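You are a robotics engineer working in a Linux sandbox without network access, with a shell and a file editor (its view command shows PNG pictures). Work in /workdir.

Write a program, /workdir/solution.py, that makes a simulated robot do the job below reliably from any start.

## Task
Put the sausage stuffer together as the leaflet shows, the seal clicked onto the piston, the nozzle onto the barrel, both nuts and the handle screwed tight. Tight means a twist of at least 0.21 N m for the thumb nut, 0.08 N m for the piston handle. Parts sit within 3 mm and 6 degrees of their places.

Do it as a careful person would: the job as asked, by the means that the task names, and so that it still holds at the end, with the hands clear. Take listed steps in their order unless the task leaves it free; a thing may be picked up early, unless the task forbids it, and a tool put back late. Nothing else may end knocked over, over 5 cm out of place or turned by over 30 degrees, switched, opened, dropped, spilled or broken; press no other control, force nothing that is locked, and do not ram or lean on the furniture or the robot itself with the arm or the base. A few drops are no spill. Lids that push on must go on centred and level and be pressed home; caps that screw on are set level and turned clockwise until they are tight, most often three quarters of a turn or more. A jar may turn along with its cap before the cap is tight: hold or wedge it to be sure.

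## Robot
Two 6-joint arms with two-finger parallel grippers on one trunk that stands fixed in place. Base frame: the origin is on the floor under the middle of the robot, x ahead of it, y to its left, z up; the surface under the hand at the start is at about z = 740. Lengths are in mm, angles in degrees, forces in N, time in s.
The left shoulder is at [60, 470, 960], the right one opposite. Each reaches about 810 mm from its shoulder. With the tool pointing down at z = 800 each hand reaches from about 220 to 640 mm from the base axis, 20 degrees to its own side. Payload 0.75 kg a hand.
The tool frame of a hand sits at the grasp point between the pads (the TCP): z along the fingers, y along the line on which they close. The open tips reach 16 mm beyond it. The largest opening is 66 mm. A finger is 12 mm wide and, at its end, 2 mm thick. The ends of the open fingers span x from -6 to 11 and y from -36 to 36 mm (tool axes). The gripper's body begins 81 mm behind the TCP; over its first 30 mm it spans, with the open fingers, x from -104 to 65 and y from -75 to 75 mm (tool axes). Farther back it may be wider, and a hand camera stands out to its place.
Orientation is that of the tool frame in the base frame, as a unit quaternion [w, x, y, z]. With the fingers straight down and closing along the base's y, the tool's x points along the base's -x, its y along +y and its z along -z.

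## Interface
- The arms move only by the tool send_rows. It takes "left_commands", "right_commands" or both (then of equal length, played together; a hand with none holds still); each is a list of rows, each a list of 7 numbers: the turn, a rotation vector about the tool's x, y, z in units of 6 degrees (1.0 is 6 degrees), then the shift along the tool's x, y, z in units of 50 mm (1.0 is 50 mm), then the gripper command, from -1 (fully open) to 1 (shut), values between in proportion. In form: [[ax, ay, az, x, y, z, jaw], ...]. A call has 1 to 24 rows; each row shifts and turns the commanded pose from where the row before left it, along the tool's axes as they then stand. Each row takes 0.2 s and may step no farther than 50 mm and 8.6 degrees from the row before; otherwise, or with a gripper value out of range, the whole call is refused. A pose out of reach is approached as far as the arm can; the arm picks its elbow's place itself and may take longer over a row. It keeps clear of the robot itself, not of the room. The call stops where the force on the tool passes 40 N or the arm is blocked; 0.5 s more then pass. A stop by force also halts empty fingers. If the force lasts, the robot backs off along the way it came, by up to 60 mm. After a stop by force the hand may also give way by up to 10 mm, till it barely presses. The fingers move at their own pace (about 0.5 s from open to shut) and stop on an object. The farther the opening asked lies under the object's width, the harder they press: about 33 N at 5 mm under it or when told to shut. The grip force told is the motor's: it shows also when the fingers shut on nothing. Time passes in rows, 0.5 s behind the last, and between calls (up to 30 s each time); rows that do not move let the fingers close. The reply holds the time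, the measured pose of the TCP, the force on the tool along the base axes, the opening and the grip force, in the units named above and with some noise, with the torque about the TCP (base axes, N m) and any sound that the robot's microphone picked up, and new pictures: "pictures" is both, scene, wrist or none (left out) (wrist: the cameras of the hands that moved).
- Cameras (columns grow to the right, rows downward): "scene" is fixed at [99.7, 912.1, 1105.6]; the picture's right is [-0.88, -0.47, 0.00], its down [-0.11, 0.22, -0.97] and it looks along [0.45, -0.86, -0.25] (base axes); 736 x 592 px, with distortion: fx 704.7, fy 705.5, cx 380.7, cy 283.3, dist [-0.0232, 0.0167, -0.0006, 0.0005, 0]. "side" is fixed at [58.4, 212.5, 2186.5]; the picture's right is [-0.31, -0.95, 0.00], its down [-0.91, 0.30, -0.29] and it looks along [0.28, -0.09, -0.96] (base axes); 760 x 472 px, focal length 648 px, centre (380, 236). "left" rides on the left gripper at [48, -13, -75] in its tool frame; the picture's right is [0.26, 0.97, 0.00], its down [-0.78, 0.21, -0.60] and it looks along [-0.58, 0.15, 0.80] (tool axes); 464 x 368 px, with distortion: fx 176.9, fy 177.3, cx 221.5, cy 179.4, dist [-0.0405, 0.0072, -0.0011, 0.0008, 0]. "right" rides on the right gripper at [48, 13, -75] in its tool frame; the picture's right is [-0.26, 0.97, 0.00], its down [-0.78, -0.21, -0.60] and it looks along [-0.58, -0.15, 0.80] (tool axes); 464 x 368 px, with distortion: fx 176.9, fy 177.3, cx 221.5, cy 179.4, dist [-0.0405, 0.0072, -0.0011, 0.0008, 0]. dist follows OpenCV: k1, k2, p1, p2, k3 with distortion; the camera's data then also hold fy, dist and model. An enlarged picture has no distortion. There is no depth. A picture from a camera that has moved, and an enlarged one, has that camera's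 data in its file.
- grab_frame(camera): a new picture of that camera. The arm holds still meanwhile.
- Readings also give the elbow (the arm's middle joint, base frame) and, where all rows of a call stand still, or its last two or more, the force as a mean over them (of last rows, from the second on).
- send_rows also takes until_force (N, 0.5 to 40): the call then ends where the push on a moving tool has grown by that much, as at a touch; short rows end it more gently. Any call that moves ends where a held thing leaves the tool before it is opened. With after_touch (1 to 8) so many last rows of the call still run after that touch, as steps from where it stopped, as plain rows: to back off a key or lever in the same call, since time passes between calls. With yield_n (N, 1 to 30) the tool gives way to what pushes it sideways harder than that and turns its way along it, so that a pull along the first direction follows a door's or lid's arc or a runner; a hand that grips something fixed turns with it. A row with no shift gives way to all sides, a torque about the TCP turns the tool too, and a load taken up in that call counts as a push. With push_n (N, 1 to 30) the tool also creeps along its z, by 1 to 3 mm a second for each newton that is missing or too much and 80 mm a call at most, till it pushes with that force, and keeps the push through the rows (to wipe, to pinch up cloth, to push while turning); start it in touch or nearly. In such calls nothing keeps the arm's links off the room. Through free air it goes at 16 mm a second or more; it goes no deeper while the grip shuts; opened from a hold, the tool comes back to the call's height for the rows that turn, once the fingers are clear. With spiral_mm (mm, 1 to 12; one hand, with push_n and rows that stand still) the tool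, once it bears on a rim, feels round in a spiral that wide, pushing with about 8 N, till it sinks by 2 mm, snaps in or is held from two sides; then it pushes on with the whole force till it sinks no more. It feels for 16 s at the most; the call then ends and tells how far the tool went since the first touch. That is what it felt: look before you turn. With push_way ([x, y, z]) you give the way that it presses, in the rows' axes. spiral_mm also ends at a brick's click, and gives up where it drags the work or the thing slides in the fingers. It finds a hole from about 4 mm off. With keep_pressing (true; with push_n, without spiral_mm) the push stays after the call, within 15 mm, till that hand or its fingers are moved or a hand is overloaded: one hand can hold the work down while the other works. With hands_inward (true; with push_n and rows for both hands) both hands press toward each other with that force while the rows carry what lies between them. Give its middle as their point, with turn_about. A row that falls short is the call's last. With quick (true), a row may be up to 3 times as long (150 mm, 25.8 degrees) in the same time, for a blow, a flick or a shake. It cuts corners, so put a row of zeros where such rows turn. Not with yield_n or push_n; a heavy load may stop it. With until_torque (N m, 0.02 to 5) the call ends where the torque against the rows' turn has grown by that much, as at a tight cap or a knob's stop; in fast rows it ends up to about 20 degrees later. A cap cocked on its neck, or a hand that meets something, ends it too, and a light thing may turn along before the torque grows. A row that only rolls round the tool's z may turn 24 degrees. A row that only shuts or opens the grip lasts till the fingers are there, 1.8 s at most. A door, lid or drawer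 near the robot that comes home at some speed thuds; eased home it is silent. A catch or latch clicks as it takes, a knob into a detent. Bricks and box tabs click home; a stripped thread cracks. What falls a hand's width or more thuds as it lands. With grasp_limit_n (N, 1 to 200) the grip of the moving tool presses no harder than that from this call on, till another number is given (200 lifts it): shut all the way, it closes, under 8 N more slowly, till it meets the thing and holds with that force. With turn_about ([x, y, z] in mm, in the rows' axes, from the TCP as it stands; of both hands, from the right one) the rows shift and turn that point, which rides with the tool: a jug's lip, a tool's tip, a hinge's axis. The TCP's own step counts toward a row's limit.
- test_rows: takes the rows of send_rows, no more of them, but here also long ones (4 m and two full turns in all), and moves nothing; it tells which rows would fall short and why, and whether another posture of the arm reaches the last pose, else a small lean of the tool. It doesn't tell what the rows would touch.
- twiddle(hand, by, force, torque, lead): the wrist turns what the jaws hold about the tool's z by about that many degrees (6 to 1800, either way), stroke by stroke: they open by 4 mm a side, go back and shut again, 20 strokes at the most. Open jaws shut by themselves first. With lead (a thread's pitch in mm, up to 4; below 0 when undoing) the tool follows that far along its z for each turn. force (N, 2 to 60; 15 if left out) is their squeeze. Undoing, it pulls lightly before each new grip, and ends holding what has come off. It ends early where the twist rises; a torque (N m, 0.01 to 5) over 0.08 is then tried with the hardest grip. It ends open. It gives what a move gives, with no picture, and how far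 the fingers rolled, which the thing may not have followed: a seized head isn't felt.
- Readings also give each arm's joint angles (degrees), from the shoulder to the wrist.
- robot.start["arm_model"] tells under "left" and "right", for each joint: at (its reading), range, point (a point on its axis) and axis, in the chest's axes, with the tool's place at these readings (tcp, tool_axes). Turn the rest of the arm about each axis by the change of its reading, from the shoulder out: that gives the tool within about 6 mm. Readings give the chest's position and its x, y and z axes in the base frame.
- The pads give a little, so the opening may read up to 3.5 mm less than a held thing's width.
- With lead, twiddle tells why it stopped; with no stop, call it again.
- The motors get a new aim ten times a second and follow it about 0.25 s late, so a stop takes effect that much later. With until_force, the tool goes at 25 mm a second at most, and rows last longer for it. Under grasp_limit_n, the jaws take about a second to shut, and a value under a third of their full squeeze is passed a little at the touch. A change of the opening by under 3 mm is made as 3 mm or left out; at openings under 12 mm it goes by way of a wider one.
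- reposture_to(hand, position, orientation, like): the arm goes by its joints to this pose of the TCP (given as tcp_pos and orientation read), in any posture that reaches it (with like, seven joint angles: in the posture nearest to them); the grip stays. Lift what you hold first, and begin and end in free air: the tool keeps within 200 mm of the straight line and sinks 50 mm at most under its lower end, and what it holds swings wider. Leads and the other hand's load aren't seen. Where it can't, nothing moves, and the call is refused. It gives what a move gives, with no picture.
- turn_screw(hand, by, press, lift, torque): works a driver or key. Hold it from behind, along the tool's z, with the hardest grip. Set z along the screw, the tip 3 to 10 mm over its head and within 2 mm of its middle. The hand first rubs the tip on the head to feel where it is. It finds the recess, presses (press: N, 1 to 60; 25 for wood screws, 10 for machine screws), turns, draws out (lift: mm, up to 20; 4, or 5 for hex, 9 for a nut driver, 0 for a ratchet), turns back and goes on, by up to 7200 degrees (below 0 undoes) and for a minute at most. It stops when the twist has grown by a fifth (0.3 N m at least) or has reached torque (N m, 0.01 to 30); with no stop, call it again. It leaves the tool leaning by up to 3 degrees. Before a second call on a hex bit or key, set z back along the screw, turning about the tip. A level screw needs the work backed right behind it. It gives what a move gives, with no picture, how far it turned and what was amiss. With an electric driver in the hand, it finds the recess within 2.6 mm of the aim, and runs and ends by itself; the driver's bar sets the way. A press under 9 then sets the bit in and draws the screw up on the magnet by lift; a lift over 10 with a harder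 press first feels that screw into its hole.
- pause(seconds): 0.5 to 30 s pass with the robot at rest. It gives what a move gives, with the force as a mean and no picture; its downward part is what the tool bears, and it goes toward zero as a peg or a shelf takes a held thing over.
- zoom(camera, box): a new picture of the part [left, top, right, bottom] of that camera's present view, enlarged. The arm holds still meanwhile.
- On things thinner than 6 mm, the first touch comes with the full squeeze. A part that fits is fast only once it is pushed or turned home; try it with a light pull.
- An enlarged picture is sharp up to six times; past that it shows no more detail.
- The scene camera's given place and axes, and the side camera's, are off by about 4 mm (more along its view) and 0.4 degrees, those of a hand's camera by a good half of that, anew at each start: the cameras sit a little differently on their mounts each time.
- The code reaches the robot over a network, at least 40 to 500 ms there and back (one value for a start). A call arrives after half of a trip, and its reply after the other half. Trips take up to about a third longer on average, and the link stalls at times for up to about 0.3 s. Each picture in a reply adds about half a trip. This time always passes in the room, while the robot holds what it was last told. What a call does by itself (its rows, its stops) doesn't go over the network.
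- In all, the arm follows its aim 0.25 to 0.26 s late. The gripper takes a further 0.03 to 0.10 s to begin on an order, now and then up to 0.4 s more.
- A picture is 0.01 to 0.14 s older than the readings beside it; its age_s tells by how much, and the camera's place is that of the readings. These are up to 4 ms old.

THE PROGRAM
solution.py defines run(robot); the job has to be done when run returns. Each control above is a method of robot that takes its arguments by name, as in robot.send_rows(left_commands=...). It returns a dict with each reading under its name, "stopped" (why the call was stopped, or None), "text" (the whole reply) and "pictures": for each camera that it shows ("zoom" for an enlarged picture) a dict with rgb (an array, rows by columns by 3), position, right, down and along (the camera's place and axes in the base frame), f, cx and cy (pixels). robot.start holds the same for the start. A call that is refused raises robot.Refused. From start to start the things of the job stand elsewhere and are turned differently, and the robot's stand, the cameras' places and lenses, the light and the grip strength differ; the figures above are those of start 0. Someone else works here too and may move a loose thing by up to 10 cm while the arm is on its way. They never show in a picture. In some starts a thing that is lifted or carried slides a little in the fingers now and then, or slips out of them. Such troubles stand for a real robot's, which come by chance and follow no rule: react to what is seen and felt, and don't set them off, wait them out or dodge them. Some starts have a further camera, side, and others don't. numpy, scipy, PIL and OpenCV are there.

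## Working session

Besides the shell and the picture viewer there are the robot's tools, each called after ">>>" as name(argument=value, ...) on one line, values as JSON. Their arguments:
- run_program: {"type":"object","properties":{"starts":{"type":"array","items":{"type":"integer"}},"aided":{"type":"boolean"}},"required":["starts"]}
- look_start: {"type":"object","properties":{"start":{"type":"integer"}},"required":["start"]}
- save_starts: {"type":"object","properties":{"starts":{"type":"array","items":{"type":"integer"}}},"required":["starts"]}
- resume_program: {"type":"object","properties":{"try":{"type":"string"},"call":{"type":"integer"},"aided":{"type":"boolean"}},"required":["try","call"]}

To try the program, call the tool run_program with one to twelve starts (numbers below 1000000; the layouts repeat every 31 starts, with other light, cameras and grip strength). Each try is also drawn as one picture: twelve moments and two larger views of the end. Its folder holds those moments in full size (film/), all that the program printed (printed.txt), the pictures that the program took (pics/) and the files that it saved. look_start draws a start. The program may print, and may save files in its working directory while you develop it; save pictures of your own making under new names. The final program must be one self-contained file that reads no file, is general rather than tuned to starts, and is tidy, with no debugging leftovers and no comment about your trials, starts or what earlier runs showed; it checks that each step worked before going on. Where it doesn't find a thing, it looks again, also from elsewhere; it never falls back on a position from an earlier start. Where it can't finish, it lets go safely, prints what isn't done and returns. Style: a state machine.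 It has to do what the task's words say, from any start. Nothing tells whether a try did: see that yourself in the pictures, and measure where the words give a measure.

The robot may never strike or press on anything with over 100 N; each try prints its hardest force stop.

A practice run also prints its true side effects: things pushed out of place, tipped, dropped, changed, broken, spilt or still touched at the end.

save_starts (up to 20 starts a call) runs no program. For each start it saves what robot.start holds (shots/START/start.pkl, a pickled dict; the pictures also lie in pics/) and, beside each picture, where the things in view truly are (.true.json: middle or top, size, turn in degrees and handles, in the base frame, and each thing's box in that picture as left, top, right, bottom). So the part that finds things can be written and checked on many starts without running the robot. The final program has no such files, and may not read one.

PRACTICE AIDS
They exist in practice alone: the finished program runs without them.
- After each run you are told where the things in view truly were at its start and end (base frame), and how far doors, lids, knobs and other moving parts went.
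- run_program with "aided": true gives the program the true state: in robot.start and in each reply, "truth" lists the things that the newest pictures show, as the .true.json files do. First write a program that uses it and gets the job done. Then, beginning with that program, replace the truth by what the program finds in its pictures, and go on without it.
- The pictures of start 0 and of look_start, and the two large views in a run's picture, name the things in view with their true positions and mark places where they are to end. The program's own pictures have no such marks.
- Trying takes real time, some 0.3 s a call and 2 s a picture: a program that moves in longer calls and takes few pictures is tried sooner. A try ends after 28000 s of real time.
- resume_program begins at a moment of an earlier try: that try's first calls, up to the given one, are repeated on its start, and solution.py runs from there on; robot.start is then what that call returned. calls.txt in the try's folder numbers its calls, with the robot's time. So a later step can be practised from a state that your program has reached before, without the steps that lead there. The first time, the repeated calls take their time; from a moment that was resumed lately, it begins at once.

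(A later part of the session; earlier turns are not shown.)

```bash
cd /workdir && cat src/job.py src/harness.py
```

```text
from fitting import *

# ------------------------------------------------------- the state machine

STATE_OF = {"barrel": "BARREL", "nozzle": "NOZZLE", "seal": "SEAL", "piston": "PISTON", "bridge": "BRIDGE",
            NUTS[0]: "NUT", NUTS[1]: "NUT", "handle": "HANDLE"}
BESIDE = {"left": ("barrel", "nozzle", NUTS[0]), "right": ("piston", "bridge", "seal", "handle", NUTS[1])}
MIDDLE = region((440, 0), (130, 230))
WHOLE_TABLE = [region((420, y), (220, 170)) for y in (0, 300, -300, 520, -520)]
MOST_TROUBLES, MOST_DRAGS = 16, 9


class OutOfReach(NoWay):
    """A part can't be brought to its seat with the base where it is."""


class Job(Hands):
    """Each state does one step, checks it, and returns the next state."""

    def __init__(self, robot):
        super().__init__(robot)
        self.done, self.troubles, self.drags, self.surveyed = set(), Counter(), 0, False
        self.states = {"SURVEY": self.survey, "BASE": self.site_base, "BARREL": self.fit_barrel,
                       "NOZZLE": self.fit_nozzle, "SEAL": self.fit_seal, "PISTON": self.fit_piston,
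                       "BRIDGE": self.fit_bridge, "NUT": self.fit_screw, "HANDLE": self.fit_screw,
                       "CHECK": self.check, "RECOVER": self.recover, "GIVE UP": self.give_up}

    def run(self, state="SURVEY"):
        while state != "END":
            print(state)
            try:
                state = self.states[state]()
            except Exception as trouble:
                print("trouble:", trouble)
                state = self.after_trouble(state, trouble)
        print("not done: " + ", ".join(self.todo) if self.todo else "the stuffer is together")

    def after_trouble(self, state, trouble):
        self.troubles[state] += 1
        if state == "GIVE UP":
            return "END"
        if self.troubles[state] > 6 or sum(self.troubles.values()) > MOST_TROUBLES:
            return "GIVE UP"
        return "BASE" if isinstance(trouble, OutOfReach) and state != "BASE" else "RECOVER"

    @property
    def todo(self):
        return [name for name in LOOSE_PARTS if name not in self.done]

    def next_step(self, finished=None):
        if finished:
            self.done.add(finished)
        return STATE_OF[self.todo[0]] if self.todo else "CHECK"

    # Finding things

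    def search(self, names, areas, any_way_up=False):
        """Look in the given areas first, then all over the table."""
        for area, views in [(area, 3) for area in areas] + [(area, 2) for area in WHOLE_TABLE]:
            if self.find(names, area, views, any_way_up):
                return
            any_way_up = True
        raise Trouble("not found: " + ", ".join(name for name in names if name not in self.world.parts))

    def calibrate(self, hand):
        """Learn an arm's errors from the base and from its own fingers."""
        points, earlier = ball(self.world.pose("base")[:3, 3] + 50 * UP, 110), []
        self.look(hand, [hand])
        while len(earlier) < 4 and self.overview(points, None, earlier, [hand]):
            if self.look(hand, ["base"]):
                return
            earlier.append(self.arms[hand].pose)
        self.world.forget("base")
        raise Trouble(f"the {hand} camera doesn't see the base")

    def survey(self):
        world = self.world
        for arm in self.arms.values():
            arm.glide(shift(z=max(TABLE + 300 - arm.pose[2, 3], 1)) @ arm.pose, 30)
        for hand in sorted(SIDE, key=lambda hand: -SIDE[hand] * self.arms[hand].pose[1, 3]):
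            self.park(hand)
        if "base" not in world.parts:
            self.scan("scene", ["base"], MIDDLE, cover(MIDDLE, 110), False)
            self.search(["base"], [MIDDLE])
        for hand, side in SIDE.items():
            self.calibrate(hand)
            tray = hand + " tray"
            if not self.find([tray], region(world.pose("base")[:2, 3] + (-35, 340 * side), (100, 85)), 4):
                raise Trouble(f"the {tray} is not found")
            self.find(BESIDE[hand], region(world.pose(tray)[:2, 3] - (10, 45 * side), (190, 205)))
        self.search(LOOSE_PARTS, [region(world.pose("base")[:2, 3], (200, 220))])
        self.surveyed = True
        return "BASE"

    # Placing the base

    def site_base(self):
        for hand, arm in self.arms.items():
            if arm.holding:
                self.put_away(hand)
        _, goal, drag = Siting(self.world).plan() if self.drags < MOST_DRAGS else (None, None, None)
        if drag is None:
            return self.next_step()
        self.drags += 1
        for name in drag.blockers[:1]:
            swept = self.world
            for k, T in enumerate([*drag.move.way[::3], drag.move.way[-1], goal]):
                swept = swept.imagine(f"{k} base", T)
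            moves = Planner(self.world.imagine("base", goal)).moves(name, 3, Planner(self.world), Planner(swept).spots(name))
            if not moves:
                raise NoWay(f"the {name} can't be moved out of the base's way")
            self.relay(name, moves[0])
        if not drag.blockers:
            self.drag(drag)
        return "BASE"

    # Fitting the parts

    def bring(self, name):
        """Fetch a part, by way of other places if need be, and hold it before its seat."""
        for hand, arm in self.arms.items():
            if arm.holding and (arm.holding != name or self.troubles[STATE_OF[name]] % 2 == 0):
                self.put_away(hand)
        for _ in range(8):
            try:
                insertion = self.carry_on(name) if self.holder(name) else self.fetch(name)
            except OutOfReach:
                raise
            except NoWay as trouble:
                print("planning again:", trouble)
                continue
            if insertion:
                return insertion
        raise Trouble(f"the {name} could not be fetched")

    def fetch(self, name):
        """Make the first move with a part. If it sits part way in its seat, it is only taken hold of."""
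        world, moves = self.world, Planner(self.world).moves(name)
        if not moves:
            raise OutOfReach(f"the {name} can't be brought to its place")
        if len(moves) > 1:
            return self.relay(name, moves[0])
        if not is_within(world, name, JOINTS[kind_of(name)].entry):
            return self.take(name, moves[0])
        self.take(name, moves[0], 0)
        return Insertion(self, moves[0].hand, nearest_seat(world, name))

    def carry_on(self, name):
        """Carry a held part to its seat, or put it down if the hand can't take it there."""
        world, hand, joint, planner = self.world, self.holder(name), JOINTS[kind_of(name)], Planner(self.world)
        ways = planner.ways_in(name)
        wound = -SIDE[hand] * world.postures(hand, ways[:, -1] @ inv(world.locals[name]))[:, 5]
        way = planner.onward(hand, ways, joint.mating, np.nan_to_num(wound + 160) / 25 * (kind_of(name) in SCREWS))
        if way is None:
            return self.put_away(hand)
        insertion = Insertion(self, hand, inv(world.pose(joint.target)) @ way[-1])
        insertion.arrive()
        return insertion

    def is_seated(self, name):
        """See whether a part sits in its place."""
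        world, joint = self.world, JOINTS[kind_of(name)]
        world.loosen(name, (1.5, 1.5, 2, 1, 1, 2))
        needed = np.maximum(joint.precision, (0.7, 0.7, 0.8, 1, 1, 1))
        seen = self.measure(name, joint.target, np.eye(4), needed, free=self.free_hands())
        return seen and is_within(world, name, 2.5)

    def leave(self, insertion, distance=50.0):
        """Let go of a fitted part and check it."""
        world, name = self.world, insertion.name
        self.let_go(insertion.hand, insertion.joint.target)
        self.withdraw(insertion.hand, distance)
        world.put(name, insertion.seat, EXACT, insertion.joint.target)
        world.loosen("base", 0.5 * np.array(NUDGED))
        if not (self.is_seated(name) or self.is_seated(name)):
            world.attach(name, None)
            raise Trouble(f"the {name} is not in its seat")
        return self.next_step(name)

    def fit_barrel(self):
        insertion = self.bring("barrel")
        insertion.enter(insertion.joint.entry)
        insertion.sink(3)
        return self.leave(insertion)

    def fit_nozzle(self):
        insertion = self.bring("nozzle")
        insertion.enter(insertion.joint.entry)
        snaps = self.snaps
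        for down in (0.2, 0.5):
            for force in (5, 10, 13, 16, 19, 22, 25):
                if self.snaps > snaps or insertion.height < -4 or not insertion.push(0, force, down * force):
                    break
            insertion.arm.push(insertion.arm.pose)
            if self.snaps > snaps:
                return self.leave(insertion)
            self.world.loosen("base", NUDGED)
            self.check_load(insertion.hand)
            insertion.measure(0, (0.7, 0.7, 0.7, 99, 1, 1))
        insertion.arm.push(insertion.tool(insertion.joint.entry + 10))
        raise Trouble("the nozzle does not click on")

    def fit_seal(self):
        world = self.world
        if not is_mounted(world, "seal"):
            insertion = self.bring("seal")
            insertion.line_up(insertion.joint.entry)
            insertion.arm.glide(insertion.tool(22), 10)
            self.check_load(insertion.hand)
            insertion.line_up(3, (0.4, 0.4, 0.5, 0.7, 0.7, 99))
            insertion.push(0)
            self.let_go(insertion.hand, "piston", 8)
            insertion.arm.glide(shift(z=15) @ insertion.arm.pose)
            self.withdraw(insertion.hand)
            world.put("seal", shift(z=FLANGE + 1.5) @ rz(yaw_of(world.locals["seal"])), (1.5, 1.5, 4, 4, 4, 1), "piston")
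        for _ in range(3):
            if self.press_seal():
                return self.next_step("seal")
        raise Trouble("the seal does not click on")

    def see_seal(self):
        """Check that the seal lies round the piston's head. Returns its height there."""
        world = self.world
        world.loosen("piston", (1.5, 1.5, 0.1, 0.1, 0.1, 2))
        world.loosen("seal", (0.5, 0.5, 1.5, 1, 1, 0.1))
        near = ball(apply(world.pose("piston"), (0, 0, HUB_TOP)), 50)
        seen = self.measure("seal", "piston", np.eye(4), (0.4, 0.4, 0.3, 0.7, 0.7, 99), near, self.free_hands())
        if not seen or np.linalg.norm(world.locals["seal"][:2, 3]) > 4:
            world.attach("seal", None)
            raise Trouble("the seal is not on the piston")
        return world.locals["seal"][2, 3]

    def press_seal(self):
        """Press the seal down with both fingertips. Returns whether it clicked home."""
        world, snaps = self.world, self.snaps
        self.see_seal()
        move = Planner(world).take("seal", [g._replace(cost=RANDOM.uniform(0, 1)) for g in SEAL_PRESSES])
        if move is None:
            raise NoWay("there is no room to press the seal")
        arm = self.arms[move.hand]

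        def tool(height):
            seal = shift(z=FLANGE + height - PRESS_GAP) @ rz(yaw_of(world.locals["seal"]))
            return world.pose("piston") @ seal @ move.grasp.pose

        self.park(OTHER[move.hand])
        self.go(move.hand, tool(22) @ shift(z=-BACK_OFF), move.grasp.opening)
        self.look(move.hand, ["piston", "seal"], ball(apply(world.pose("piston"), (0, 0, 40)), 60))
        arm.glide(tool(20))
        self.look(move.hand, ["piston", "seal"], ball(apply(world.pose("piston"), (0, 0, HUB_TOP)), 45))
        arm.settle(tool(14), 1, loose=UP)
        arm.push(tool(6))
        arm.settle(tool(5), 0.8, loose=UP, tries=3)
        for force in (0, 6, 12, 17, 22, 26):
            if self.snaps > snaps or not arm.push(tool(0), -force * UP):
                break
        arm.push(tool(22))
        self.withdraw(move.hand)
        return self.see_seal() < FLANGE + (1.5 if self.snaps > snaps else 0.4)

    def fit_piston(self):
        insertion = self.bring("piston")
        insertion.enter(insertion.joint.entry)
        insertion.sink(5)
        return self.leave(insertion)

    def fit_bridge(self):
        insertion = self.bring("bridge")
        seat = insertion.seat
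        rod = apply(self.world.relative("piston", "base")[0], (0, 0, ROD_TOP))
        insertion.seat = shift(rod[0], rod[1]) @ seat
        insertion.line_up(insertion.joint.entry)
        insertion.enter(rod[2] - POST_SHOULDER)
        insertion.seat = seat
        insertion.enter(STUD_TOP - POST_SHOULDER, (0.35, 0.35, 1, 0.5, 0.5, 0.25))
        insertion.sink(3)
        return self.leave(insertion, 70)

    def fit_screw(self):
        world, name = self.world, self.todo[0]
        screw = SCREWS[kind_of(name)]
        if not self.holder(name) and is_within(world, name, JOINTS[kind_of(name)].entry + 2):
            world.attach(name, JOINTS[kind_of(name)].target)
            grips = [g._replace(pose=shift(z=30) @ g.pose) for g in GRASPS[kind_of(name)]]
            move = Planner(world).take(name, grips)
            if move is None:
                raise OutOfReach(f"the {name} can't be reached on its stud")
            self.go(move.hand, world.pose(name) @ move.grasp.pose, screw.opening)
            screwing = Screwing(self, move.hand, name)
        else:
            insertion = self.bring(name)
            insertion.start_thread()
            self.let_go(insertion.hand, insertion.joint.target)
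            insertion.arm.jaws(screw.opening)
            screwing = Screwing(self, insertion.hand, name)
            screwing.advance(0)
        screwing.arm.busy = True
        screwing.run_down()
        screwing.tighten()
        screwing.arm.busy = False
        if not is_within(world, name, 2.5):
            raise Trouble(f"the {name} is tight, but not in its place")
        return self.next_step(name)

    def check(self):
        """Look the finished stuffer over, and take the hands away."""
        for name in ("nozzle", "bridge", *NUTS, "handle"):
            if not (self.is_seated(name) or self.is_seated(name)):
                self.done.discard(name)
                raise Trouble(f"the {name} is not in its place any more")
        for hand in SIDE:
            self.park(hand)
        return "END"

    # Troubles

    def clear_hands(self):
        """Open the empty hands, and take both away from the work."""
        for hand, arm in self.arms.items():
            arm.busy = False
            arm.push(arm.pose)
            if not arm.holding and arm.width < 1:
                arm.jaws(arm.opening + 10)
            if Room(self.world, hand).clearance(arm.q, arm.opening, arm.load) < 15:
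                self.withdraw(hand, up=bool(arm.holding))
        for hand in sorted(SIDE, key=lambda hand: -SIDE[hand] * self.arms[hand].pose[1, 3]):
            self.park(hand)

    def review(self, name):
        """Look whether a part is where the model has it, and forget it if it is not."""
        world, earlier = self.world, []
        points = ball(apply(world.pose(name), MESH[kind_of(name)].middle), MESH[kind_of(name)].radius + 20)
        for camera in [*self.free_hands(), "scene", None, None]:
            if camera is None:
                camera = self.overview(points, None, earlier) or "scene"
                earlier += [self.arms[camera].pose] if camera in SIDE else []
            elif self.visible(camera, points).mean() < 0.6:
                continue
            fit = self.look(camera, [name], slack=(2, 2, 2, 2, 2, 20) if world.parents[name] else SHOVED).get(name)
            if fit and fit.score > SURE:
                return
        world.forget(name)

    def recover(self):
        """Clear the hands, see where everything is, and go on with the first step that is not done."""
        world = self.world
        self.clear_hands()
        if not self.surveyed:
            return "SURVEY"
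        for name in ("base", *self.todo):
            if name in world.parts and not self.holder(name):
                self.review(name)
            if name not in world.parts and world.parents[name] is None:
                self.search([name], [region(world.locals[name][:3, 3], (140, 140))], name != "base")
        return self.next_step() if self.done else "BASE"

    def give_up(self):
        self.clear_hands()
        for hand, arm in self.arms.items():
            if arm.holding:
                self.put_away(hand)
                self.park(hand)
        return "END"


def run(robot):
    Job(robot).run()
from dev import *
import rig as R, os, builtins
from job import *
import job as J, traceback
os.makedirs('ov',exist_ok=True)
LOG=open('log.txt','a')
def say(*a): print(*a,file=LOG,flush=True)
STATE={'n':0,'calls':0,'wrench':[]}
def fmt(T): return '(%.1f %.1f %.1f | yaw %.1f tilt %.1f)'%(*T[:3,3],yaw_of(T),tilt_of(T))
def _read(self,picture,camera,names,slack=None,_o=R.Rig.read):
    W=self.world; fits=[]; of=World.fit
    def fit(w,p,c,n):
        T0=w.relative(n,c)[0]; f=of(w,p,c,n); fits.append((n,f,untwist(inv(T0)@f.pose),w.screens(c,n))); return f
    World.fit=fit
    try: seen=_o(self,picture,camera,names,slack)
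    finally: World.fit=of
    fits=[x for x in fits if x[0] not in seen or seen[x[0]] is x[1]]
    STATE['n']+=1
    say('  pic %d %s f=%.0f:'%(STATE['n'],camera,picture.f),'; '.join('%s%s %.2f n%d s%.1f w%.0f %s'%(n,'' if n in seen else ' REJECT',f.score,f.count,f.surprise,f.spread,' '.join('%.1f'%x for x in d)) for n,f,d,_ in fits))
    from see import Outline
    im=(255*(picture.rgb[:,:,::-1]/255.)**.75).astype(np.uint8).copy()
    for n,f,_,scr in fits:
        o=Outline(picture,W.meshes(n),f.pose,scr,spacing=6)
        if len(o):
            for p in o.project(f.pose)[0]: cv2.circle(im,tuple(int(x) for x in p*16),12,(0,255,0) if n in seen else (255,0,255),-1,cv2.LINE_AA,4)
    cv2.imwrite('ov/%03d.jpg'%STATE['n'],im)
    return seen
R.Rig.read=_read
def _call(self,control,_o=R.Rig.call,**k):
    r=_o(self,control,**k); STATE['calls']+=1
    for t in r.get('truth',[]): STATE.setdefault('truth',{})[t['name']]=t
    extra=[l for l in r['text'].split('\n') if not l.startswith(('clock','left_','right_','left joints','right joints','chest','stops so far','picture','truth')) and l.strip()]
    if control!='zoom' and (r['stopped'] or extra): say('  call',STATE['calls'],control,r['stopped'],' / '.join(extra)[:400])
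    return r
R.Rig.call=_call
def _zoom(self,camera,box=None,_o=R.Rig.zoom):
    STATE['calls']+=1; return _o(self,camera,box)
R.Rig.zoom=_zoom
def seed(job,start):
    W=job.world; tr=truth(start)
    for n,ts in tr.items():
        if n not in NAME: continue
        k=NAME[n]; ts=sorted([t for t in ts if t['centre'][0]<560 or k!='tray'],key=lambda t:-t['centre'][1])
        for i,t in enumerate(ts):
            name=k if k not in('nut','tray') else (('left ','right ') if k=='tray' else ('first ','second '))[i if len(ts)>1 else int(t['centre'][1]<0)]+k
            T=true_pose(t)
            if k=='tray': T[2,3]=740
            W.put(name,T,(3,3,.3,.3,.3,3))
def save(job,tag):
    robot=job.robot; job.robot=None
    pickle.dump((job,STATE),open('state_%s.pkl'%tag,'wb')); job.robot=robot
    say('SAVED',tag,'at call',STATE['calls'])
def load(robot,path):
    job,st=pickle.load(open(path,'rb')); job.robot=robot; STATE.update(st); return job
def status(job,hand,tag=''):
    a=job.arms[hand]; say(tag,'tool',fmt(a.pose),'open %.1f'%a.opening,'F',np.round(a.force,1),'M',a.torque,'call',STATE['calls'])
def rel(job,name,other,tag=''):
    h=[h for h in SIDE if job.world.rides_on(name,h)]
    say(tag,name,'in',other,fmt(job.world.relative(name,other)[0]),'sd',np.round(job.world.doubt(name,other),1),'F',np.round(job.arms[h[0]].force,1) if h else '','call',STATE['calls'])
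def inhand(job,hand,name,grasp): say('in hand',untwist(job.world.relative(name,hand)[0]@grasp.pose),job.world.doubt(name,hand),'open',job.arms[hand].opening)


import find as F
def draw_fit(picture,W,camera,name,f,ok):
    STATE['n']+=1
    im=(255*(picture.rgb[:,:,::-1]/255.)**.75).astype(np.uint8).copy()
    o=Outline(picture,W.meshes(name),f.pose,W.screens(camera+' camera',name),spacing=6)
    if len(o):
        for p in o.project(f.pose)[0]: cv2.circle(im,tuple(int(x) for x in p*16),12,(0,255,0) if ok else (255,0,255),-1,cv2.LINE_AA,4)
    cv2.imwrite('ov/%03d.jpg'%STATE['n'],im)
def _try(self,picture,camera,name,rest,T,step,slack,_o=F.Finder.try_pose):
    f=_o(self,picture,camera,name,rest,T,step,slack)
    draw_fit(picture,self.world,camera,name,f,f.score>SURE)
    say('  pic %d try %s %s tilt%.0f %s f=%.0f score %.2f n%d s%.1f'%(STATE['n'],camera,name,tilt_of(rest.pose),'level' if slack[2]<1 else 'lean',picture.f,f.score,f.count,f.surprise),fmt(self.world.pose(camera+' camera')@f.pose))
    return f
F.Finder.try_pose=_try
def _sweep(world,picture,camera,name,area,rests,_o=F.sweep):
    t=time.time(); found,step=_o(world,picture,camera,name,area,rests)
    out=[]
    for s,r,T in found:
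        if len(out)<3 and all(gap(T,U)[0]>40 for _,U in out): out.append((s,T))
    STATE['n']+=1; im=(255*(picture.rgb[:,:,::-1]/255.)**.75).astype(np.uint8).copy()
    im[abs(picture.field(0)[0])==0]//=2
    for (s,T),c in zip(out,((0,255,0),(0,255,255),(0,0,255))):
        T=inv(world.pose(camera+' camera'))@T; o=Outline(picture,world.meshes(name),T,spacing=4)
        if len(o):
            for p in o.project(T)[0]: cv2.circle(im,tuple(int(x) for x in p*16),10,c,-1,cv2.LINE_AA,4)
    cv2.imwrite('ov/%03d.jpg'%STATE['n'],im)
    say('  pic %d sweep %s %s f=%.0f step %.1f %.1fs:'%(STATE['n'],camera,name,picture.f,step,time.time()-t),'; '.join('%.2f (%.0f %.0f)'%(s,*T[:2,3]) for s,T in out))
    return found,step
F.sweep=_sweep
def compare(job,s):
    L=pickle.load(open('/workdir/layouts.pkl','rb'))[s%31] if isinstance(s,int) else s
    W=job.world; out=[]
    for name in ['base',*TRAYS,*LOOSE_PARTS]:
        if name not in W.parts: out.append(name+' MISSING'); continue
        k=kind_of(name); T=W.pose(name); ts=[true_pose(t) for n,v in L.items() if NAME.get(n)==k for t in v]
        U=min(ts,key=lambda U:gap(U,T)[0]); per=RESTS[k][0].period; dy=(yaw_of(T)-yaw_of(U)+per/2)%per-per/2
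        out.append('%s%s %s y%.0f t%.0f'%('BAD ' if np.linalg.norm(T[:2,3]-U[:2,3])>14 else '',name,np.round(T[:3,3]-U[:3,3]).astype(int),dy,tilt_of(T)))
    say('COMPARE',' | '.join(out))
def which_layout(job):
    L=pickle.load(open('/workdir/layouts.pkl','rb')); p=job.robot.start['pictures']['scene']['position']
    return min(range(31),key=lambda k:gap(true_pose(L[k]['stuffer base'][0]),job.world.pose('base'))[0]+gap(true_pose(L[k]['stuffer base'][0]),job.world.pose('base'))[1])


def _facing(picture,group,T,screens,_o=F.facing):
    a=_o(picture,group,T,screens); say('  facing',a); return a
F.facing=_facing
def wrap_method(cls,name,before=None,after=None):
    o=getattr(cls,name)
    def w(self,*a,**k):
        if before: before(self,*a,**k)
        r=o(self,*a,**k)
        if after: after(self,r,*a,**k)
        return r
    w.__name__=name; setattr(cls,name,w)
def ins(s,tag): say(' ',tag,s.name,'h %.1f'%s.height,fmt(inv(s.seat)@s.world.relative(s.name,s.joint.target)[0]),'F',np.round(s.arm.force,1),'open %.1f'%s.arm.opening,'call',STATE['calls'])
wrap_method(Insertion,'push',after=lambda s,r,*a,**k: ins(s,'push%s'%(a,)))
wrap_method(Insertion,'line_up',after=lambda s,r,*a,**k: ins(s,'lined up sd%s'%np.round(s.world.doubt(s.name,s.joint.target),1)))
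wrap_method(Insertion,'start_thread',after=lambda s,r,*a,**k: ins(s,'started'))
wrap_method(Hands,'reach_for',before=lambda s,n,m: say(' REACH',n,m.hand,'cost %.1f'%m.cost,'lean %.0f'%(180-tilt_of(s.world.pose(n)@m.grasp.pose)),fmt(s.world.pose(n)),'to',fmt(m.way[-1]) if len(m.way) else '','call',STATE['calls']),after=lambda s,r,n,m: status(s,m.hand,'  gripped'))
wrap_method(Hands,'put_down',before=lambda s,h,T: say(' PUT',h,fmt(T)))
wrap_method(Hands,'drag',after=lambda s,r,d: say(' DRAGGED',fmt(s.world.pose('base')),'planned',fmt(d.move.way[-1])))
wrap_method(Job,'is_seated',after=lambda s,r,n: say(' SEATED',n,r,np.round(misfit(s.world,n),1),fmt(s.world.locals[n])))
wrap_method(Job,'see_seal',after=lambda s,r: say(' SEAL',fmt(s.world.locals['seal'])))
wrap_method(Screwing,'regrip',after=lambda s,r,*a: say('  regrip h %.1f wound %.0f open %.1f'%(s.height,s.wound,s.arm.opening),fmt(s.world.locals[s.name]),'off',np.round(s.arm.pose[:3,3]-s.world.pose(s.name)[:3,3],1),'call',STATE['calls']))
wrap_method(Arm,'roll',after=lambda s,r,a,*x,**k: a>0 and say('   roll %.0f'%a,r,'q5 %.0f'%s.q[5],'M %.2f'%s.torque[2],'F',np.round(s.force,1),'open %.1f'%s.opening))
def _trouble(s,state,t):
    say('TROUBLE',state,repr(t),'call',STATE['calls'])
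    if not isinstance(t,Trouble): say(traceback.format_exc())
    else: say('   at',' > '.join(f.name for f in traceback.extract_tb(t.__traceback__) if f.name!='w'))
wrap_method(Job,'after_trouble',before=_trouble)
def _played(s,r,aims,**k):
    if 'mean force' in s.rig.reply['text'] and not s.rig.reply['stopped']: STATE['wrench'].append((s.hand,s.q,s.lag-s.sag,s.force,s.torque))
    if 'out of reach' in s.rig.reply['text']: say('   SHORT q',np.round(s.q),'aims',[np.round(inverses(s.hand,a)) for a in aims[::max(1,len(aims)//8)]])
wrap_method(Arm,'play',after=_played)
T0=time.time()
def drive(job,state='SURVEY',stop=(),most=99):
    """Run with a saved state before each step; stop before the given states."""
    plain=job.states
    def hook(k):
        def go():
            job.states=plain; save(job,'%d'%STATE['calls']); job.states=hooked
            say('STATE',k,'clock %.0f real %.0f'%(job.reply['clock'],time.time()-T0))
            if k in stop or sum(job.troubles.values())>most: return 'END'
            return plain[k]()
        return go
    hooked={k:hook(k) for k in plain}; job.states=hooked
    job.run(state); say('END done',sorted(job.done),'clock %.0f real %.0f'%(job.reply['clock'],time.time()-T0))
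```

```bash
cd /workdir && ls runs/038_start1; grep -n 'STATE\|TROUBLE\|END' runs/038_start1/log.txt | cut -c1-160; awk '/STATE HANDLE/{f=1} f' runs/038_start1/log.txt | cut -c1-210 | head -120
```

```text
calls.txt
film
film.png
log.txt
ov
pics
printed.txt
solution.py
state_0.pkl
state_112.pkl
state_151.pkl
state_223.pkl
state_255.pkl
state_307.pkl
state_36.pkl
state_415.pkl
state_524.pkl
state_528.pkl
state_54.pkl
state_541.pkl
state_730.pkl
state_738.pkl
state_75.pkl
2:STATE SURVEY clock 0 real 0
50:STATE BASE clock 46 real 90
60:STATE BASE clock 77 real 137
70:STATE BASE clock 114 real 186
72:STATE BARREL clock 114 real 187
94:STATE NOZZLE clock 157 real 267
120:STATE SEAL clock 210 real 364
151:STATE PISTON clock 315 real 544
173:STATE BRIDGE clock 358 real 625
204:STATE NUT clock 420 real 736
252:STATE NUT clock 585 real 1062
298:STATE HANDLE clock 744 real 1363
302:TROUBLE HANDLE Trouble('the handle is not where it was') call 528
305:STATE RECOVER clock 752 real 1374
318:STATE HANDLE clock 772 real 1401
398:TROUBLE HANDLE Trouble('the handle is not on its stud') call 730
401:STATE RECOVER clock 1047 real 1918
405:STATE HANDLE clock 1065 real 1938
406:TROUBLE HANDLE OutOfReach("the handle can't be reached on its stud") call 738
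409:STATE BASE clock 1065 real 1938
410:END done ['barrel', 'bridge', 'first nut', 'nozzle', 'piston', 'seal', 'second nut'] clock 1065 real 1938
STATE HANDLE clock 744 real 1363
 REACH handle right cost 1.6 lean 0 (347.3 -383.6 744.0 | yaw -13.7 tilt 0.1) to (382.8 -34.2 938.2 | yaw 43.1 tilt 0.2) call 524
  pic 175 right f=423: handle 0.96 n209 s0.4 w2 0.1 -0.1 -0.5 0.0 0.0 -0.0
  pic 176 right f=316: handle REJECT -0.01 n225 s0.2 w1 0.1 0.0 0.0 0.0 -0.0 0.0; handle REJECT 0.08 n225 s2.0 w22 6.6 -11.9 0.0 0.0 0.0 -7.8; handle REJECT 0.02 n226 s2.3 w9 -1.6 -6.6 0.1 0.0 0.0 0.5
TROUBLE HANDLE Trouble('the handle is not where it was') call 528
   at run > go > fit_screw > bring > fetch > take > reach_for > watch
SAVED 528 at call 528
STATE RECOVER clock 752 real 1374
  pic 177 scene f=3066: base 0.83 n639 s0.9 w1 -2.5 -3.1 -1.6 -0.0 -0.0 -0.1
  pic 178 right f=804: handle REJECT -0.01 n212 s0.1 w3 0.0 -0.1 0.0 -0.0 -0.0 -0.0; handle REJECT 0.46 n210 s6.7 w20 23.4 -48.7 -1.6 -0.0 -0.0 0.2; handle REJECT 0.01 n212 s0.7 w8 -2.1 1.0 0.0 0.0 0.0 -0.2
  pic 179 right f=1059: handle REJECT 0.01 n283 s0.2 w4 -0.2 -0.1 -0.0 -0.0 0.0 -0.0; handle REJECT 0.09 n290 s5.1 w25 2.8 -39.4 -0.7 -0.0 0.1 -11.8; handle REJECT 0.01 n282 s0.9 w9 2.1 -2.1 -0.0 -0.0 -0.0 0.1
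  pic 180 right f=1059: handle REJECT 0.01 n282 s0.2 w3 -0.1 0.3 -0.0 0.0 0.0 -0.0; handle REJECT 0.06 n288 s3.2 w25 4.9 -23.2 -0.4 0.0 -0.0 -9.7; handle REJECT 0.04 n281 s0.8 w9 -2.0 -1.3 0.1 -0.0 0.0 0.7
  pic 181 sweep right handle f=362 step 6.1 0.3s: 0.83 (367 -422); 0.57 (303 -364); 0.57 (340 -455)
  pic 182 try right handle tilt90 level f=994 score 0.52 n215 s1.1 (370.2 -419.8 757.6 | yaw -13.9 tilt 90.0)
  pic 183 try right handle tilt90 lean f=994 score 0.59 n218 s1.5 (369.5 -419.5 760.1 | yaw -13.8 tilt 90.0)
  pic 184 try right handle tilt180 level f=994 score 0.54 n205 s1.1 (360.1 -438.0 774.5 | yaw -13.9 tilt 180.0)
  pic 185 try right handle tilt180 lean f=994 score 0.64 n200 s1.3 (360.9 -437.5 774.5 | yaw -14.0 tilt 175.2)
  pic 186 try right handle tilt0 level f=994 score 0.80 n248 s0.8 (362.9 -438.3 743.5 | yaw -14.0 tilt 0.0)
  pic 187 try right handle tilt0 lean f=994 score 0.78 n249 s0.8 (363.1 -438.3 743.2 | yaw -13.9 tilt 0.2)
SAVED 541 at call 541
STATE HANDLE clock 772 real 1401
 REACH handle right cost 1.6 lean 0 (362.8 -438.1 744.0 | yaw -14.0 tilt 0.0) to (382.8 -34.2 938.2 | yaw 43.1 tilt 0.2) call 541
  pic 188 right f=450: handle 0.94 n223 s0.2 w3 -0.1 -0.2 -0.0 -0.0 0.0 -0.0
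  pic 189 right f=320: handle 0.90 n228 s0.2 w1 0.1 -0.1 -0.0 -0.0 -0.0 0.0
  pic 190 right f=344: handle 0.89 n277 s0.6 w1 -0.2 0.1 0.2 -0.0 0.0 -0.0
  gripped tool (363.5 -438.0 768.6 | yaw 166.3 tilt 179.7) open 25.2 F [ 0.2  0.8 -0.1] M [-0.01  0.02 -0.02] call 552
  pic 191 right f=250: handle 0.77 n238 s0.7 w6 0.7 -0.1 0.8 -0.0 -0.0 0.1
  pic 192 right f=251: handle REJECT 0.23 n237 s1.4 w3 0.1 -0.2 -1.5 -0.3 -0.4 0.1; handle REJECT 0.48 n238 s2.3 w14 0.2 -0.2 -1.5 -0.4 -0.7 -6.9
  pic 193 right f=238: handle REJECT 0.47 n223 s2.3 w13 0.3 -0.2 -1.5 -0.2 -0.9 -6.9; handle REJECT 0.47 n223 s1.6 w18 0.3 -0.1 -1.5 -0.2 -0.9 -6.9
  pic 194 scene f=4740: handle 0.95 n188 s2.3 w24 0.5 1.0 -1.6 0.5 -0.2 -6.9
  pic 195 scene f=3449: piston 0.97 n175 s0.4 w1 1.2 1.6 0.8 0.0 0.0 -0.1
  pic 196 right f=252: handle 0.49 n237 s0.6 w3 -0.1 -0.1 -0.4 -0.2 0.0 -0.5
  pic 197 scene f=4762: piston 1.00 n241 s0.5 w2 1.3 1.7 0.8 0.0 0.0 -0.0; handle 0.91 n198 s0.6 w3 1.1 2.7 -0.4 0.1 -0.0 -0.0
  pic 198 left f=905: piston 0.78 n128 s0.3 w4 0.1 0.4 0.1 0.0 -0.0 0.1; handle 0.82 n172 s0.9 w2 -0.6 -0.0 0.1 -0.0 0.2 -0.0
  pic 199 right f=328: piston REJECT 0.00 n0 s0.0 w0 0.0 0.0 0.0 0.0 0.0 0.0; piston REJECT 0.00 n0 s0.0 w0 0.0 0.0 0.0 0.0 0.0 0.0; handle 0.56 n295 s0.4 w2 0.1 0.0 -0.2 -0.1 -0.0 0.0
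  pic 200 left f=874: piston 0.71 n124 s0.7 w3 0.1 0.0 -1.0 0.1 -0.0 -0.0; handle 0.63 n159 s1.1 w2 -0.5 0.1 0.4 0.0 0.1 0.0
  pic 201 scene f=4740: piston 1.00 n231 s0.7 w2 3.0 3.7 1.9 0.0 0.0 -0.0; handle 0.85 n239 s1.1 w2 0.5 2.4 -0.8 0.0 -0.0 -0.1
  pic 202 left f=884: piston 0.71 n104 s0.4 w1 -0.4 0.5 0.8 0.0 -0.0 0.0; handle 0.59 n161 s1.0 w1 0.1 0.2 -0.1 0.0 0.1 0.1
  lined up sd[0.3 0.3 0.4 0.3 0.1 0.3] handle h 12.5 (0.2 0.0 12.5 | yaw 0.3 tilt 0.4) F [-1.7 -1.9 -1.4] open 24.8 call 577
  push(7, 3) handle h 5.1 (-0.2 -0.0 5.1 | yaw 0.2 tilt 0.2) F [3.2 3.8 0.6] open 24.8 call 578
  started handle h 4.2 (0.0 0.0 4.2 | yaw 80.3 tilt 0.4) F [-1.  -1.2 -3.9] open 24.8 call 581
  pic 203 scene f=4736: piston REJECT 0.21 n198 s1.0 w1 2.2 2.8 1.4 -0.1 -0.1 0.0; piston REJECT 0.58 n188 s2.1 w10 -5.5 -0.5 -1.4 0.0 0.0 -3.1; handle 0.66 n242 s0.3 w9 1.3 -0.1 -0.3 -0.2 0.1 -0.3
  pic 204 left f=884: piston REJECT 0.39 n80 s0.7 w1 -0.4 0.7 1.1 -0.0 0.0 0.0; piston REJECT 0.45 n73 s0.8 w8 0.5 -2.1 -0.6 0.1 -0.0 -0.6; handle 0.83 n224 s1.0 w1 -0.4 0.6 -0.1 0.0 -0.0 0.0
  pic 205 left f=895: piston REJECT 0.38 n94 s1.2 w3 -1.0 -0.5 0.6 -0.0 0.0 -0.1; piston REJECT 0.41 n92 s0.5 w8 -0.0 -1.5 0.1 0.0 -0.0 -0.0; handle 1.05 n240 s0.5 w2 0.0 0.5 -0.2 0.0 0.1 -0.0
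  pic 206 left f=905: piston 0.43 n93 s1.1 w3 0.6 1.5 0.9 0.0 -0.0 0.1; handle 0.93 n222 s1.0 w2 1.0 0.6 -0.0 0.0 0.0 0.0
  regrip h 4.3 wound -48 open 25.2 (0.3 0.2 179.3 | yaw -120.0 tilt 0.2) off [-0.5  0.2 21.7] call 595
   roll 206 True q5 157 M 0.02 F [2.3 2.7 0.6] open 25.2
  pic 207 scene f=4736: piston REJECT 0.21 n190 s0.5 w1 1.4 1.7 0.9 0.0 0.0 0.0; piston REJECT 0.60 n183 s2.1 w10 -5.3 -0.8 -1.5 0.0 0.0 -3.2; handle 0.71 n248 s1.0 w9 -1.8 -1.1 -0.5 -0.0 -0.1 -0.0
  pic 208 left f=915: piston 0.42 n93 s1.8 w2 0.3 0.5 0.2 -0.0 0.1 0.0; handle 0.94 n223 s0.8 w1 0.1 -0.2 0.1 0.1 0.0 -0.0
  regrip h 3.7 wound -23 open 25.2 (0.5 -0.1 178.7 | yaw 34.9 tilt 0.1) off [-0.3 -1.9 24.8] call 606
   roll 181 True q5 157 M 0.06 F [2.4 4.5 0.6] open 25.2
  pic 209 scene f=4762: piston REJECT 0.22 n189 s1.2 w1 -1.1 -1.5 -0.8 0.1 0.1 0.0; piston REJECT 0.33 n196 s0.7 w10 2.3 0.6 0.3 0.0 0.0 -0.7; handle 0.69 n248 s1.3 w9 2.7 1.5 -0.2 -0.0 0.1 -0.0
  pic 210 left f=915: piston REJECT 0.31 n94 s1.0 w1 -0.3 0.1 0.3 0.0 -0.1 -0.0; piston REJECT 0.48 n94 s0.6 w8 1.5 0.4 0.3 0.0 0.0 -0.2; handle 0.95 n233 s1.0 w1 0.0 0.3 -0.3 -0.1 -0.0 -0.0
  pic 211 left f=665: piston 0.43 n89 s2.2 w2 1.4 1.2 -0.3 0.1 -0.0 0.1; handle 1.05 n226 s2.4 w2 0.9 0.4 0.4 0.1 -0.1 -0.0
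  regrip h 3.5 wound -22 open 25.2 (0.1 -0.8 178.5 | yaw -145.5 tilt 0.1) off [-0.2 -0.8 24.6] call 619
   roll 180 True q5 157 M 0.03 F [0.7 2.4 0.3] open 25.2
  pic 212 scene f=4762: piston REJECT 0.21 n207 s1.7 w1 6.2 7.7 3.9 -0.1 -0.1 0.0; piston REJECT 0.61 n184 s2.0 w10 -5.5 -0.7 -1.5 0.0 0.0 -3.1; handle 0.71 n247 s0.4 w9 -2.6 -0.8 -0.6 -0.0 -0.1 0.2
  pic 213 left f=670: piston REJECT 0.25 n86 s0.4 w2 -0.3 0.4 0.5 -0.0 0.0 0.0; piston REJECT 0.49 n84 s0.8 w8 -0.4 -2.1 0.1 0.0 0.0 -0.5; handle 1.06 n243 s0.4 w1 -0.0 0.3 0.1 0.0 0.1 0.0
  pic 214 left f=675: piston REJECT 0.24 n86 s0.3 w2 -0.3 0.2 0.4 0.0 -0.0 -0.0; piston REJECT 0.46 n86 s0.8 w8 -0.5 -2.1 0.1 0.0 -0.0 -0.3; handle 1.06 n240 s0.6 w1 -0.1 0.0 0.0 0.0 0.0 0.0
  pic 215 left f=895: piston REJECT 0.33 n92 s0.6 w2 -0.4 -0.2 0.1 -0.0 -0.0 -0.1; piston REJECT 0.37 n92 s0.6 w8 -0.8 -1.7 -0.0 0.0 0.0 -0.3; handle 1.06 n229 s0.3 w2 -0.0 -0.1 -0.2 0.1 -0.0 0.0
  pic 216 left f=914: piston 0.56 n82 s2.7 w3 -2.6 -0.8 1.5 -0.1 0.0 -0.2; handle 0.93 n245 s1.6 w6 2.2 -1.4 -1.1 0.1 -0.1 -0.3
  regrip h 3.0 wound -23 open 25.2 (0.1 -0.0 178.0 | yaw 35.4 tilt 0.1) off [ 0.1 -0.2 22.3] call 637
   roll 181 True q5 157 M 0.06 F [-2.5 -2.3  0.7] open 25.2
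  pic 217 left f=895: piston 0.52 n85 s0.6 w1 -0.2 1.1 0.5 -0.0 -0.0 0.2; handle 0.94 n234 s0.8 w4 0.7 1.8 -0.4 -0.1 0.1 -0.1
  regrip h 2.4 wound -23 open 25.5 (0.0 -0.1 177.4 | yaw -144.9 tilt 0.2) off [-0.8 -0.2 22.9] call 647
   roll 181 True q5 157 M 0.05 F [-1.3 -3.9 -0.7] open 25.5
  pic 218 scene f=4789: piston REJECT 0.33 n203 s3.7 w4 2.0 8.7 2.3 0.1 -0.0 0.3; piston REJECT 0.60 n181 s2.3 w11 -6.2 0.5 -1.3 0.0 0.1 -3.2; handle 0.68 n248 s1.9 w9 -4.1 -0.1 0.3 -0.1 -0.0 -0.6
  pic 219 left f=915: piston 0.50 n90 s2.0 w1 -0.5 0.1 0.3 0.0 -0.1 -0.1; handle 0.93 n239 s2.0 w2 -1.1 -1.7 -1.2 0.1 -0.1 0.0
  regrip h 2.5 wound -23 open 25.2 (-0.8 0.1 177.5 | yaw 35.1 tilt 0.1) off [ 0.1 -1.3 24.4] call 658
   roll 181 True q5 157 M 0.03 F [1.8 2.2 1.6] open 25.2
  pic 220 scene f=4789: piston REJECT 0.28 n190 s2.3 w2 0.3 2.3 0.6 0.0 -0.0 0.1; piston REJECT 0.39 n188 s0.8 w10 -1.2 2.0 0.4 -0.0 -0.0 0.0; handle 0.71 n253 s1.1 w9 3.7 0.3 -0.9 0.2 0.1 -0.7
  pic 221 left f=916: piston REJECT 0.33 n86 s0.7 w1 0.2 0.2 0.0 -0.0 0.0 0.1; piston REJECT 0.54 n88 s0.8 w8 -2.0 1.0 0.2 -0.0 -0.0 0.6; handle 0.95 n244 s1.2 w1 0.3 1.3 -0.6 -0.1 0.0 -0.0
  pic 222 left f=906: piston 0.56 n93 s0.8 w3 -0.7 0.7 0.1 0.0 0.0 -0.0; handle 0.65 n201 s4.1 w2 1.3 1.8 -0.4 -0.2 -0.1 0.0
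  regrip h 1.7 wound -22 open 25.2 (0.0 -0.8 176.7 | yaw -146.5 tilt 0.1) off [ 0.2 -0.5 24. ] call 671
   roll 180 True q5 157 M 0.06 F [-2.6 -2.5  6.9] open 25.5
  pic 223 scene f=4740: piston REJECT 0.34 n177 s2.4 w1 -0.5 0.4 -0.1 -0.1 -0.1 0.1; piston REJECT 0.34 n183 s0.5 w10 -0.1 0.8 0.2 -0.1 -0.1 0.6; handle 0.73 n247 s0.9 w9 -3.5 -1.5 -0.8 -0.2 -0.0 -0.1
  pic 224 left f=916: piston 0.52 n89 s1.7 w1 -0.7 0.2 -0.4 -0.1 -0.1 0.1; handle 0.68 n200 s2.0 w1 -2.0 -0.4 -0.6 0.1 0.1 -0.0
  regrip h 1.1 wound -22 open 25.5 (0.1 -1.0 176.1 | yaw 34.2 tilt 0.2) off [ 0.3 -0.7 23.6] call 683
   roll 180 True q5 157 M 0.03 F [-1.6 -2.3  5.7] open 25.5
  pic 225 scene f=4740: piston REJECT 0.34 n177 s2.7 w1 -1.2 -0.4 -0.4 -0.1 -0.1 0.1; piston REJECT 0.34 n179 s0.5 w10 -0.4 0.6 0.1 -0.1 -0.1 0.6; handle 0.73 n245 s0.9 w9 4.1 1.5 -0.9 0.2 -0.0 0.2
  pic 226 left f=906: piston 0.58 n87 s1.5 w1 -0.4 0.1 -0.2 -0.1 -0.1 0.0; handle 0.69 n191 s2.2 w1 2.0 0.5 -0.5 -0.1 -0.1 -0.0
  regrip h 0.4 wound -24 open 25.2 (-0.1 -1.0 175.4 | yaw -144.6 tilt 0.2) off [ 0.3 -1.9 24.8] call 695
  call 697 send_rows stopped in row 8 (right hand): the torque grew by the amount asked; the commanded pose is now the measured one stopped in row 8 (right hand): the torque grew by the amount asked; the comman
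   roll 182 False q5 127 M -0.07 F [1.  1.4 0.7] open 24.8
  pic 227 scene f=4789: piston REJECT 0.24 n178 s1.7 w1 -0.7 -1.8 -0.7 -0.0 -0.0 0.1; piston REJECT 0.48 n179 s1.4 w10 1.0 5.7 1.7 -0.1 -0.1 1.7; handle 0.56 n245 s2.2 w9 -7.5 1.2 -1.4 0.1 0.0 9.3
  pic 228 left f=916: piston REJECT 0.01 n88 s0.4 w1 0.1 -0.1 0.1 0.0 0.0 0.0; piston REJECT 0.25 n93 s1.7 w8 1.8 -4.3 -0.8 0.1 0.1 -0.1; handle 0.69 n223 s2.1 w1 -1.6 0.1 -0.3 0.0 0.1 -0.1
  pic 229 left f=896: piston 0.49 n83 s1.4 w3 1.1 1.0 -0.2 0.0 -0.0 0.1; handle 1.02 n234 s3.6 w2 -2.2 0.6 -0.2 -0.1 0.1 0.1
  regrip h -0.2 wound -62 open 25.2 (-1.2 -2.0 174.8 | yaw 73.8 tilt 0.2) off [-0.2 -0.1 23.8] call 710
   roll 6 True q5 -57 M 0.29 F [ 3.   0.1 18. ] open 25.2
   roll 2 True q5 -54 M 0.25 F [ 2.8  1.4 17.8] open 24.8
   roll 2 True q5 -52 M 0.20 F [ 3.4  2.9 18. ] open 24.5
   roll 2 True q5 -49 M 0.17 F [ 2.7  2.6 16.2] open 24.5
   roll 2 True q5 -47 M 0.11 F [ 2.2  0.9 16.4] open 24.1
   roll 6 True q5 -41 M 0.35 F [ 2.4  0.6 17.2] open 24.1
   roll 2 True q5 -39 M 0.39 F [ 2.6  1.6 17.6] open 24.1
  pic 230 scene f=4789: piston REJECT 0.17 n180 s1.5 w1 -0.9 -1.8 -0.7 -0.0 -0.0 0.0; piston REJECT 0.62 n174 s2.3 w10 -4.7 -0.9 -1.2 -0.1 -0.1 -4.0; handle 0.56 n240 s4.0 w10 -16.3 -0.7 -3.2 -0.1 0.3 18.1
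  pic 231 left f=916: piston REJECT 0.40 n83 s2.4 w1 0.5 0.4 -0.0 -0.1 0.1 -0.1; piston REJECT 0.37 n91 s1.7 w8 -3.0 -3.3 -1.3 -0.0 -0.0 -0.3; handle 1.07 n244 s3.4 w2 -2.7 -0.3 -0.6 -0.0 0.1 0.0
  pic 232 left f=905: piston REJECT 0.17 n83 s0.9 w3 -0.5 0.8 -0.0 0.0 0.0 -0.0; piston REJECT 0.23 n94 s1.3 w8 2.6 0.0 -1.4 -0.1 -0.1 0.0; handle 0.83 n238 s1.2 w3 -0.7 -1.0 -0.4 -0.0 0.0 0.1
  pic 233 left f=905: piston REJECT 0.06 n87 s0.5 w2 0.3 -0.4 0.1 -0.0 -0.0 0.0; piston REJECT 0.07 n94 s1.4 w9 2.2 -3.7 0.1 -0.0 -0.0 -0.2; handle 0.65 n227 s0.6 w2 -0.3 -0.1 -0.1 -0.0 0.1 0.0
  pic 234 left f=896: piston REJECT 0.36 n78 s2.7 w3 -2.1 1.8 -0.8 0.1 -0.0 -0.2; piston REJECT 0.56 n79 s1.1 w9 -2.5 1.9 -0.0 -0.0 -0.1 -0.0; handle 0.62 n204 s0.5 w3 -0.5 0.0 0.3 -0.0 0.0 0.0
TROUBLE HANDLE Trouble('the handle is not on its stud') call 730
   at run > go > fit_screw > tighten > look
SAVED 730 at call 730
STATE RECOVER clock 1047 real 1918
  pic 235 scene f=3066: base 0.82 n640 s3.7 w1 -3.0 -5.1 -1.4 -0.2 -0.0 -0.5
  pic 236 right f=915: handle 0.84 n292 s1.2 w3 0.2 -0.6 -0.9 -0.1 0.0 0.1
SAVED 738 at call 738
STATE HANDLE clock 1065 real 1938
TROUBLE HANDLE OutOfReach("the handle can't be reached on its stud") call 738
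   at run > go > fit_screw
SAVED 738 at call 738
STATE BASE clock 1065 real 1938
END done ['barrel', 'bridge', 'first nut', 'nozzle', 'piston', 'seal', 'second nut'] clock 1065 real 1938
```

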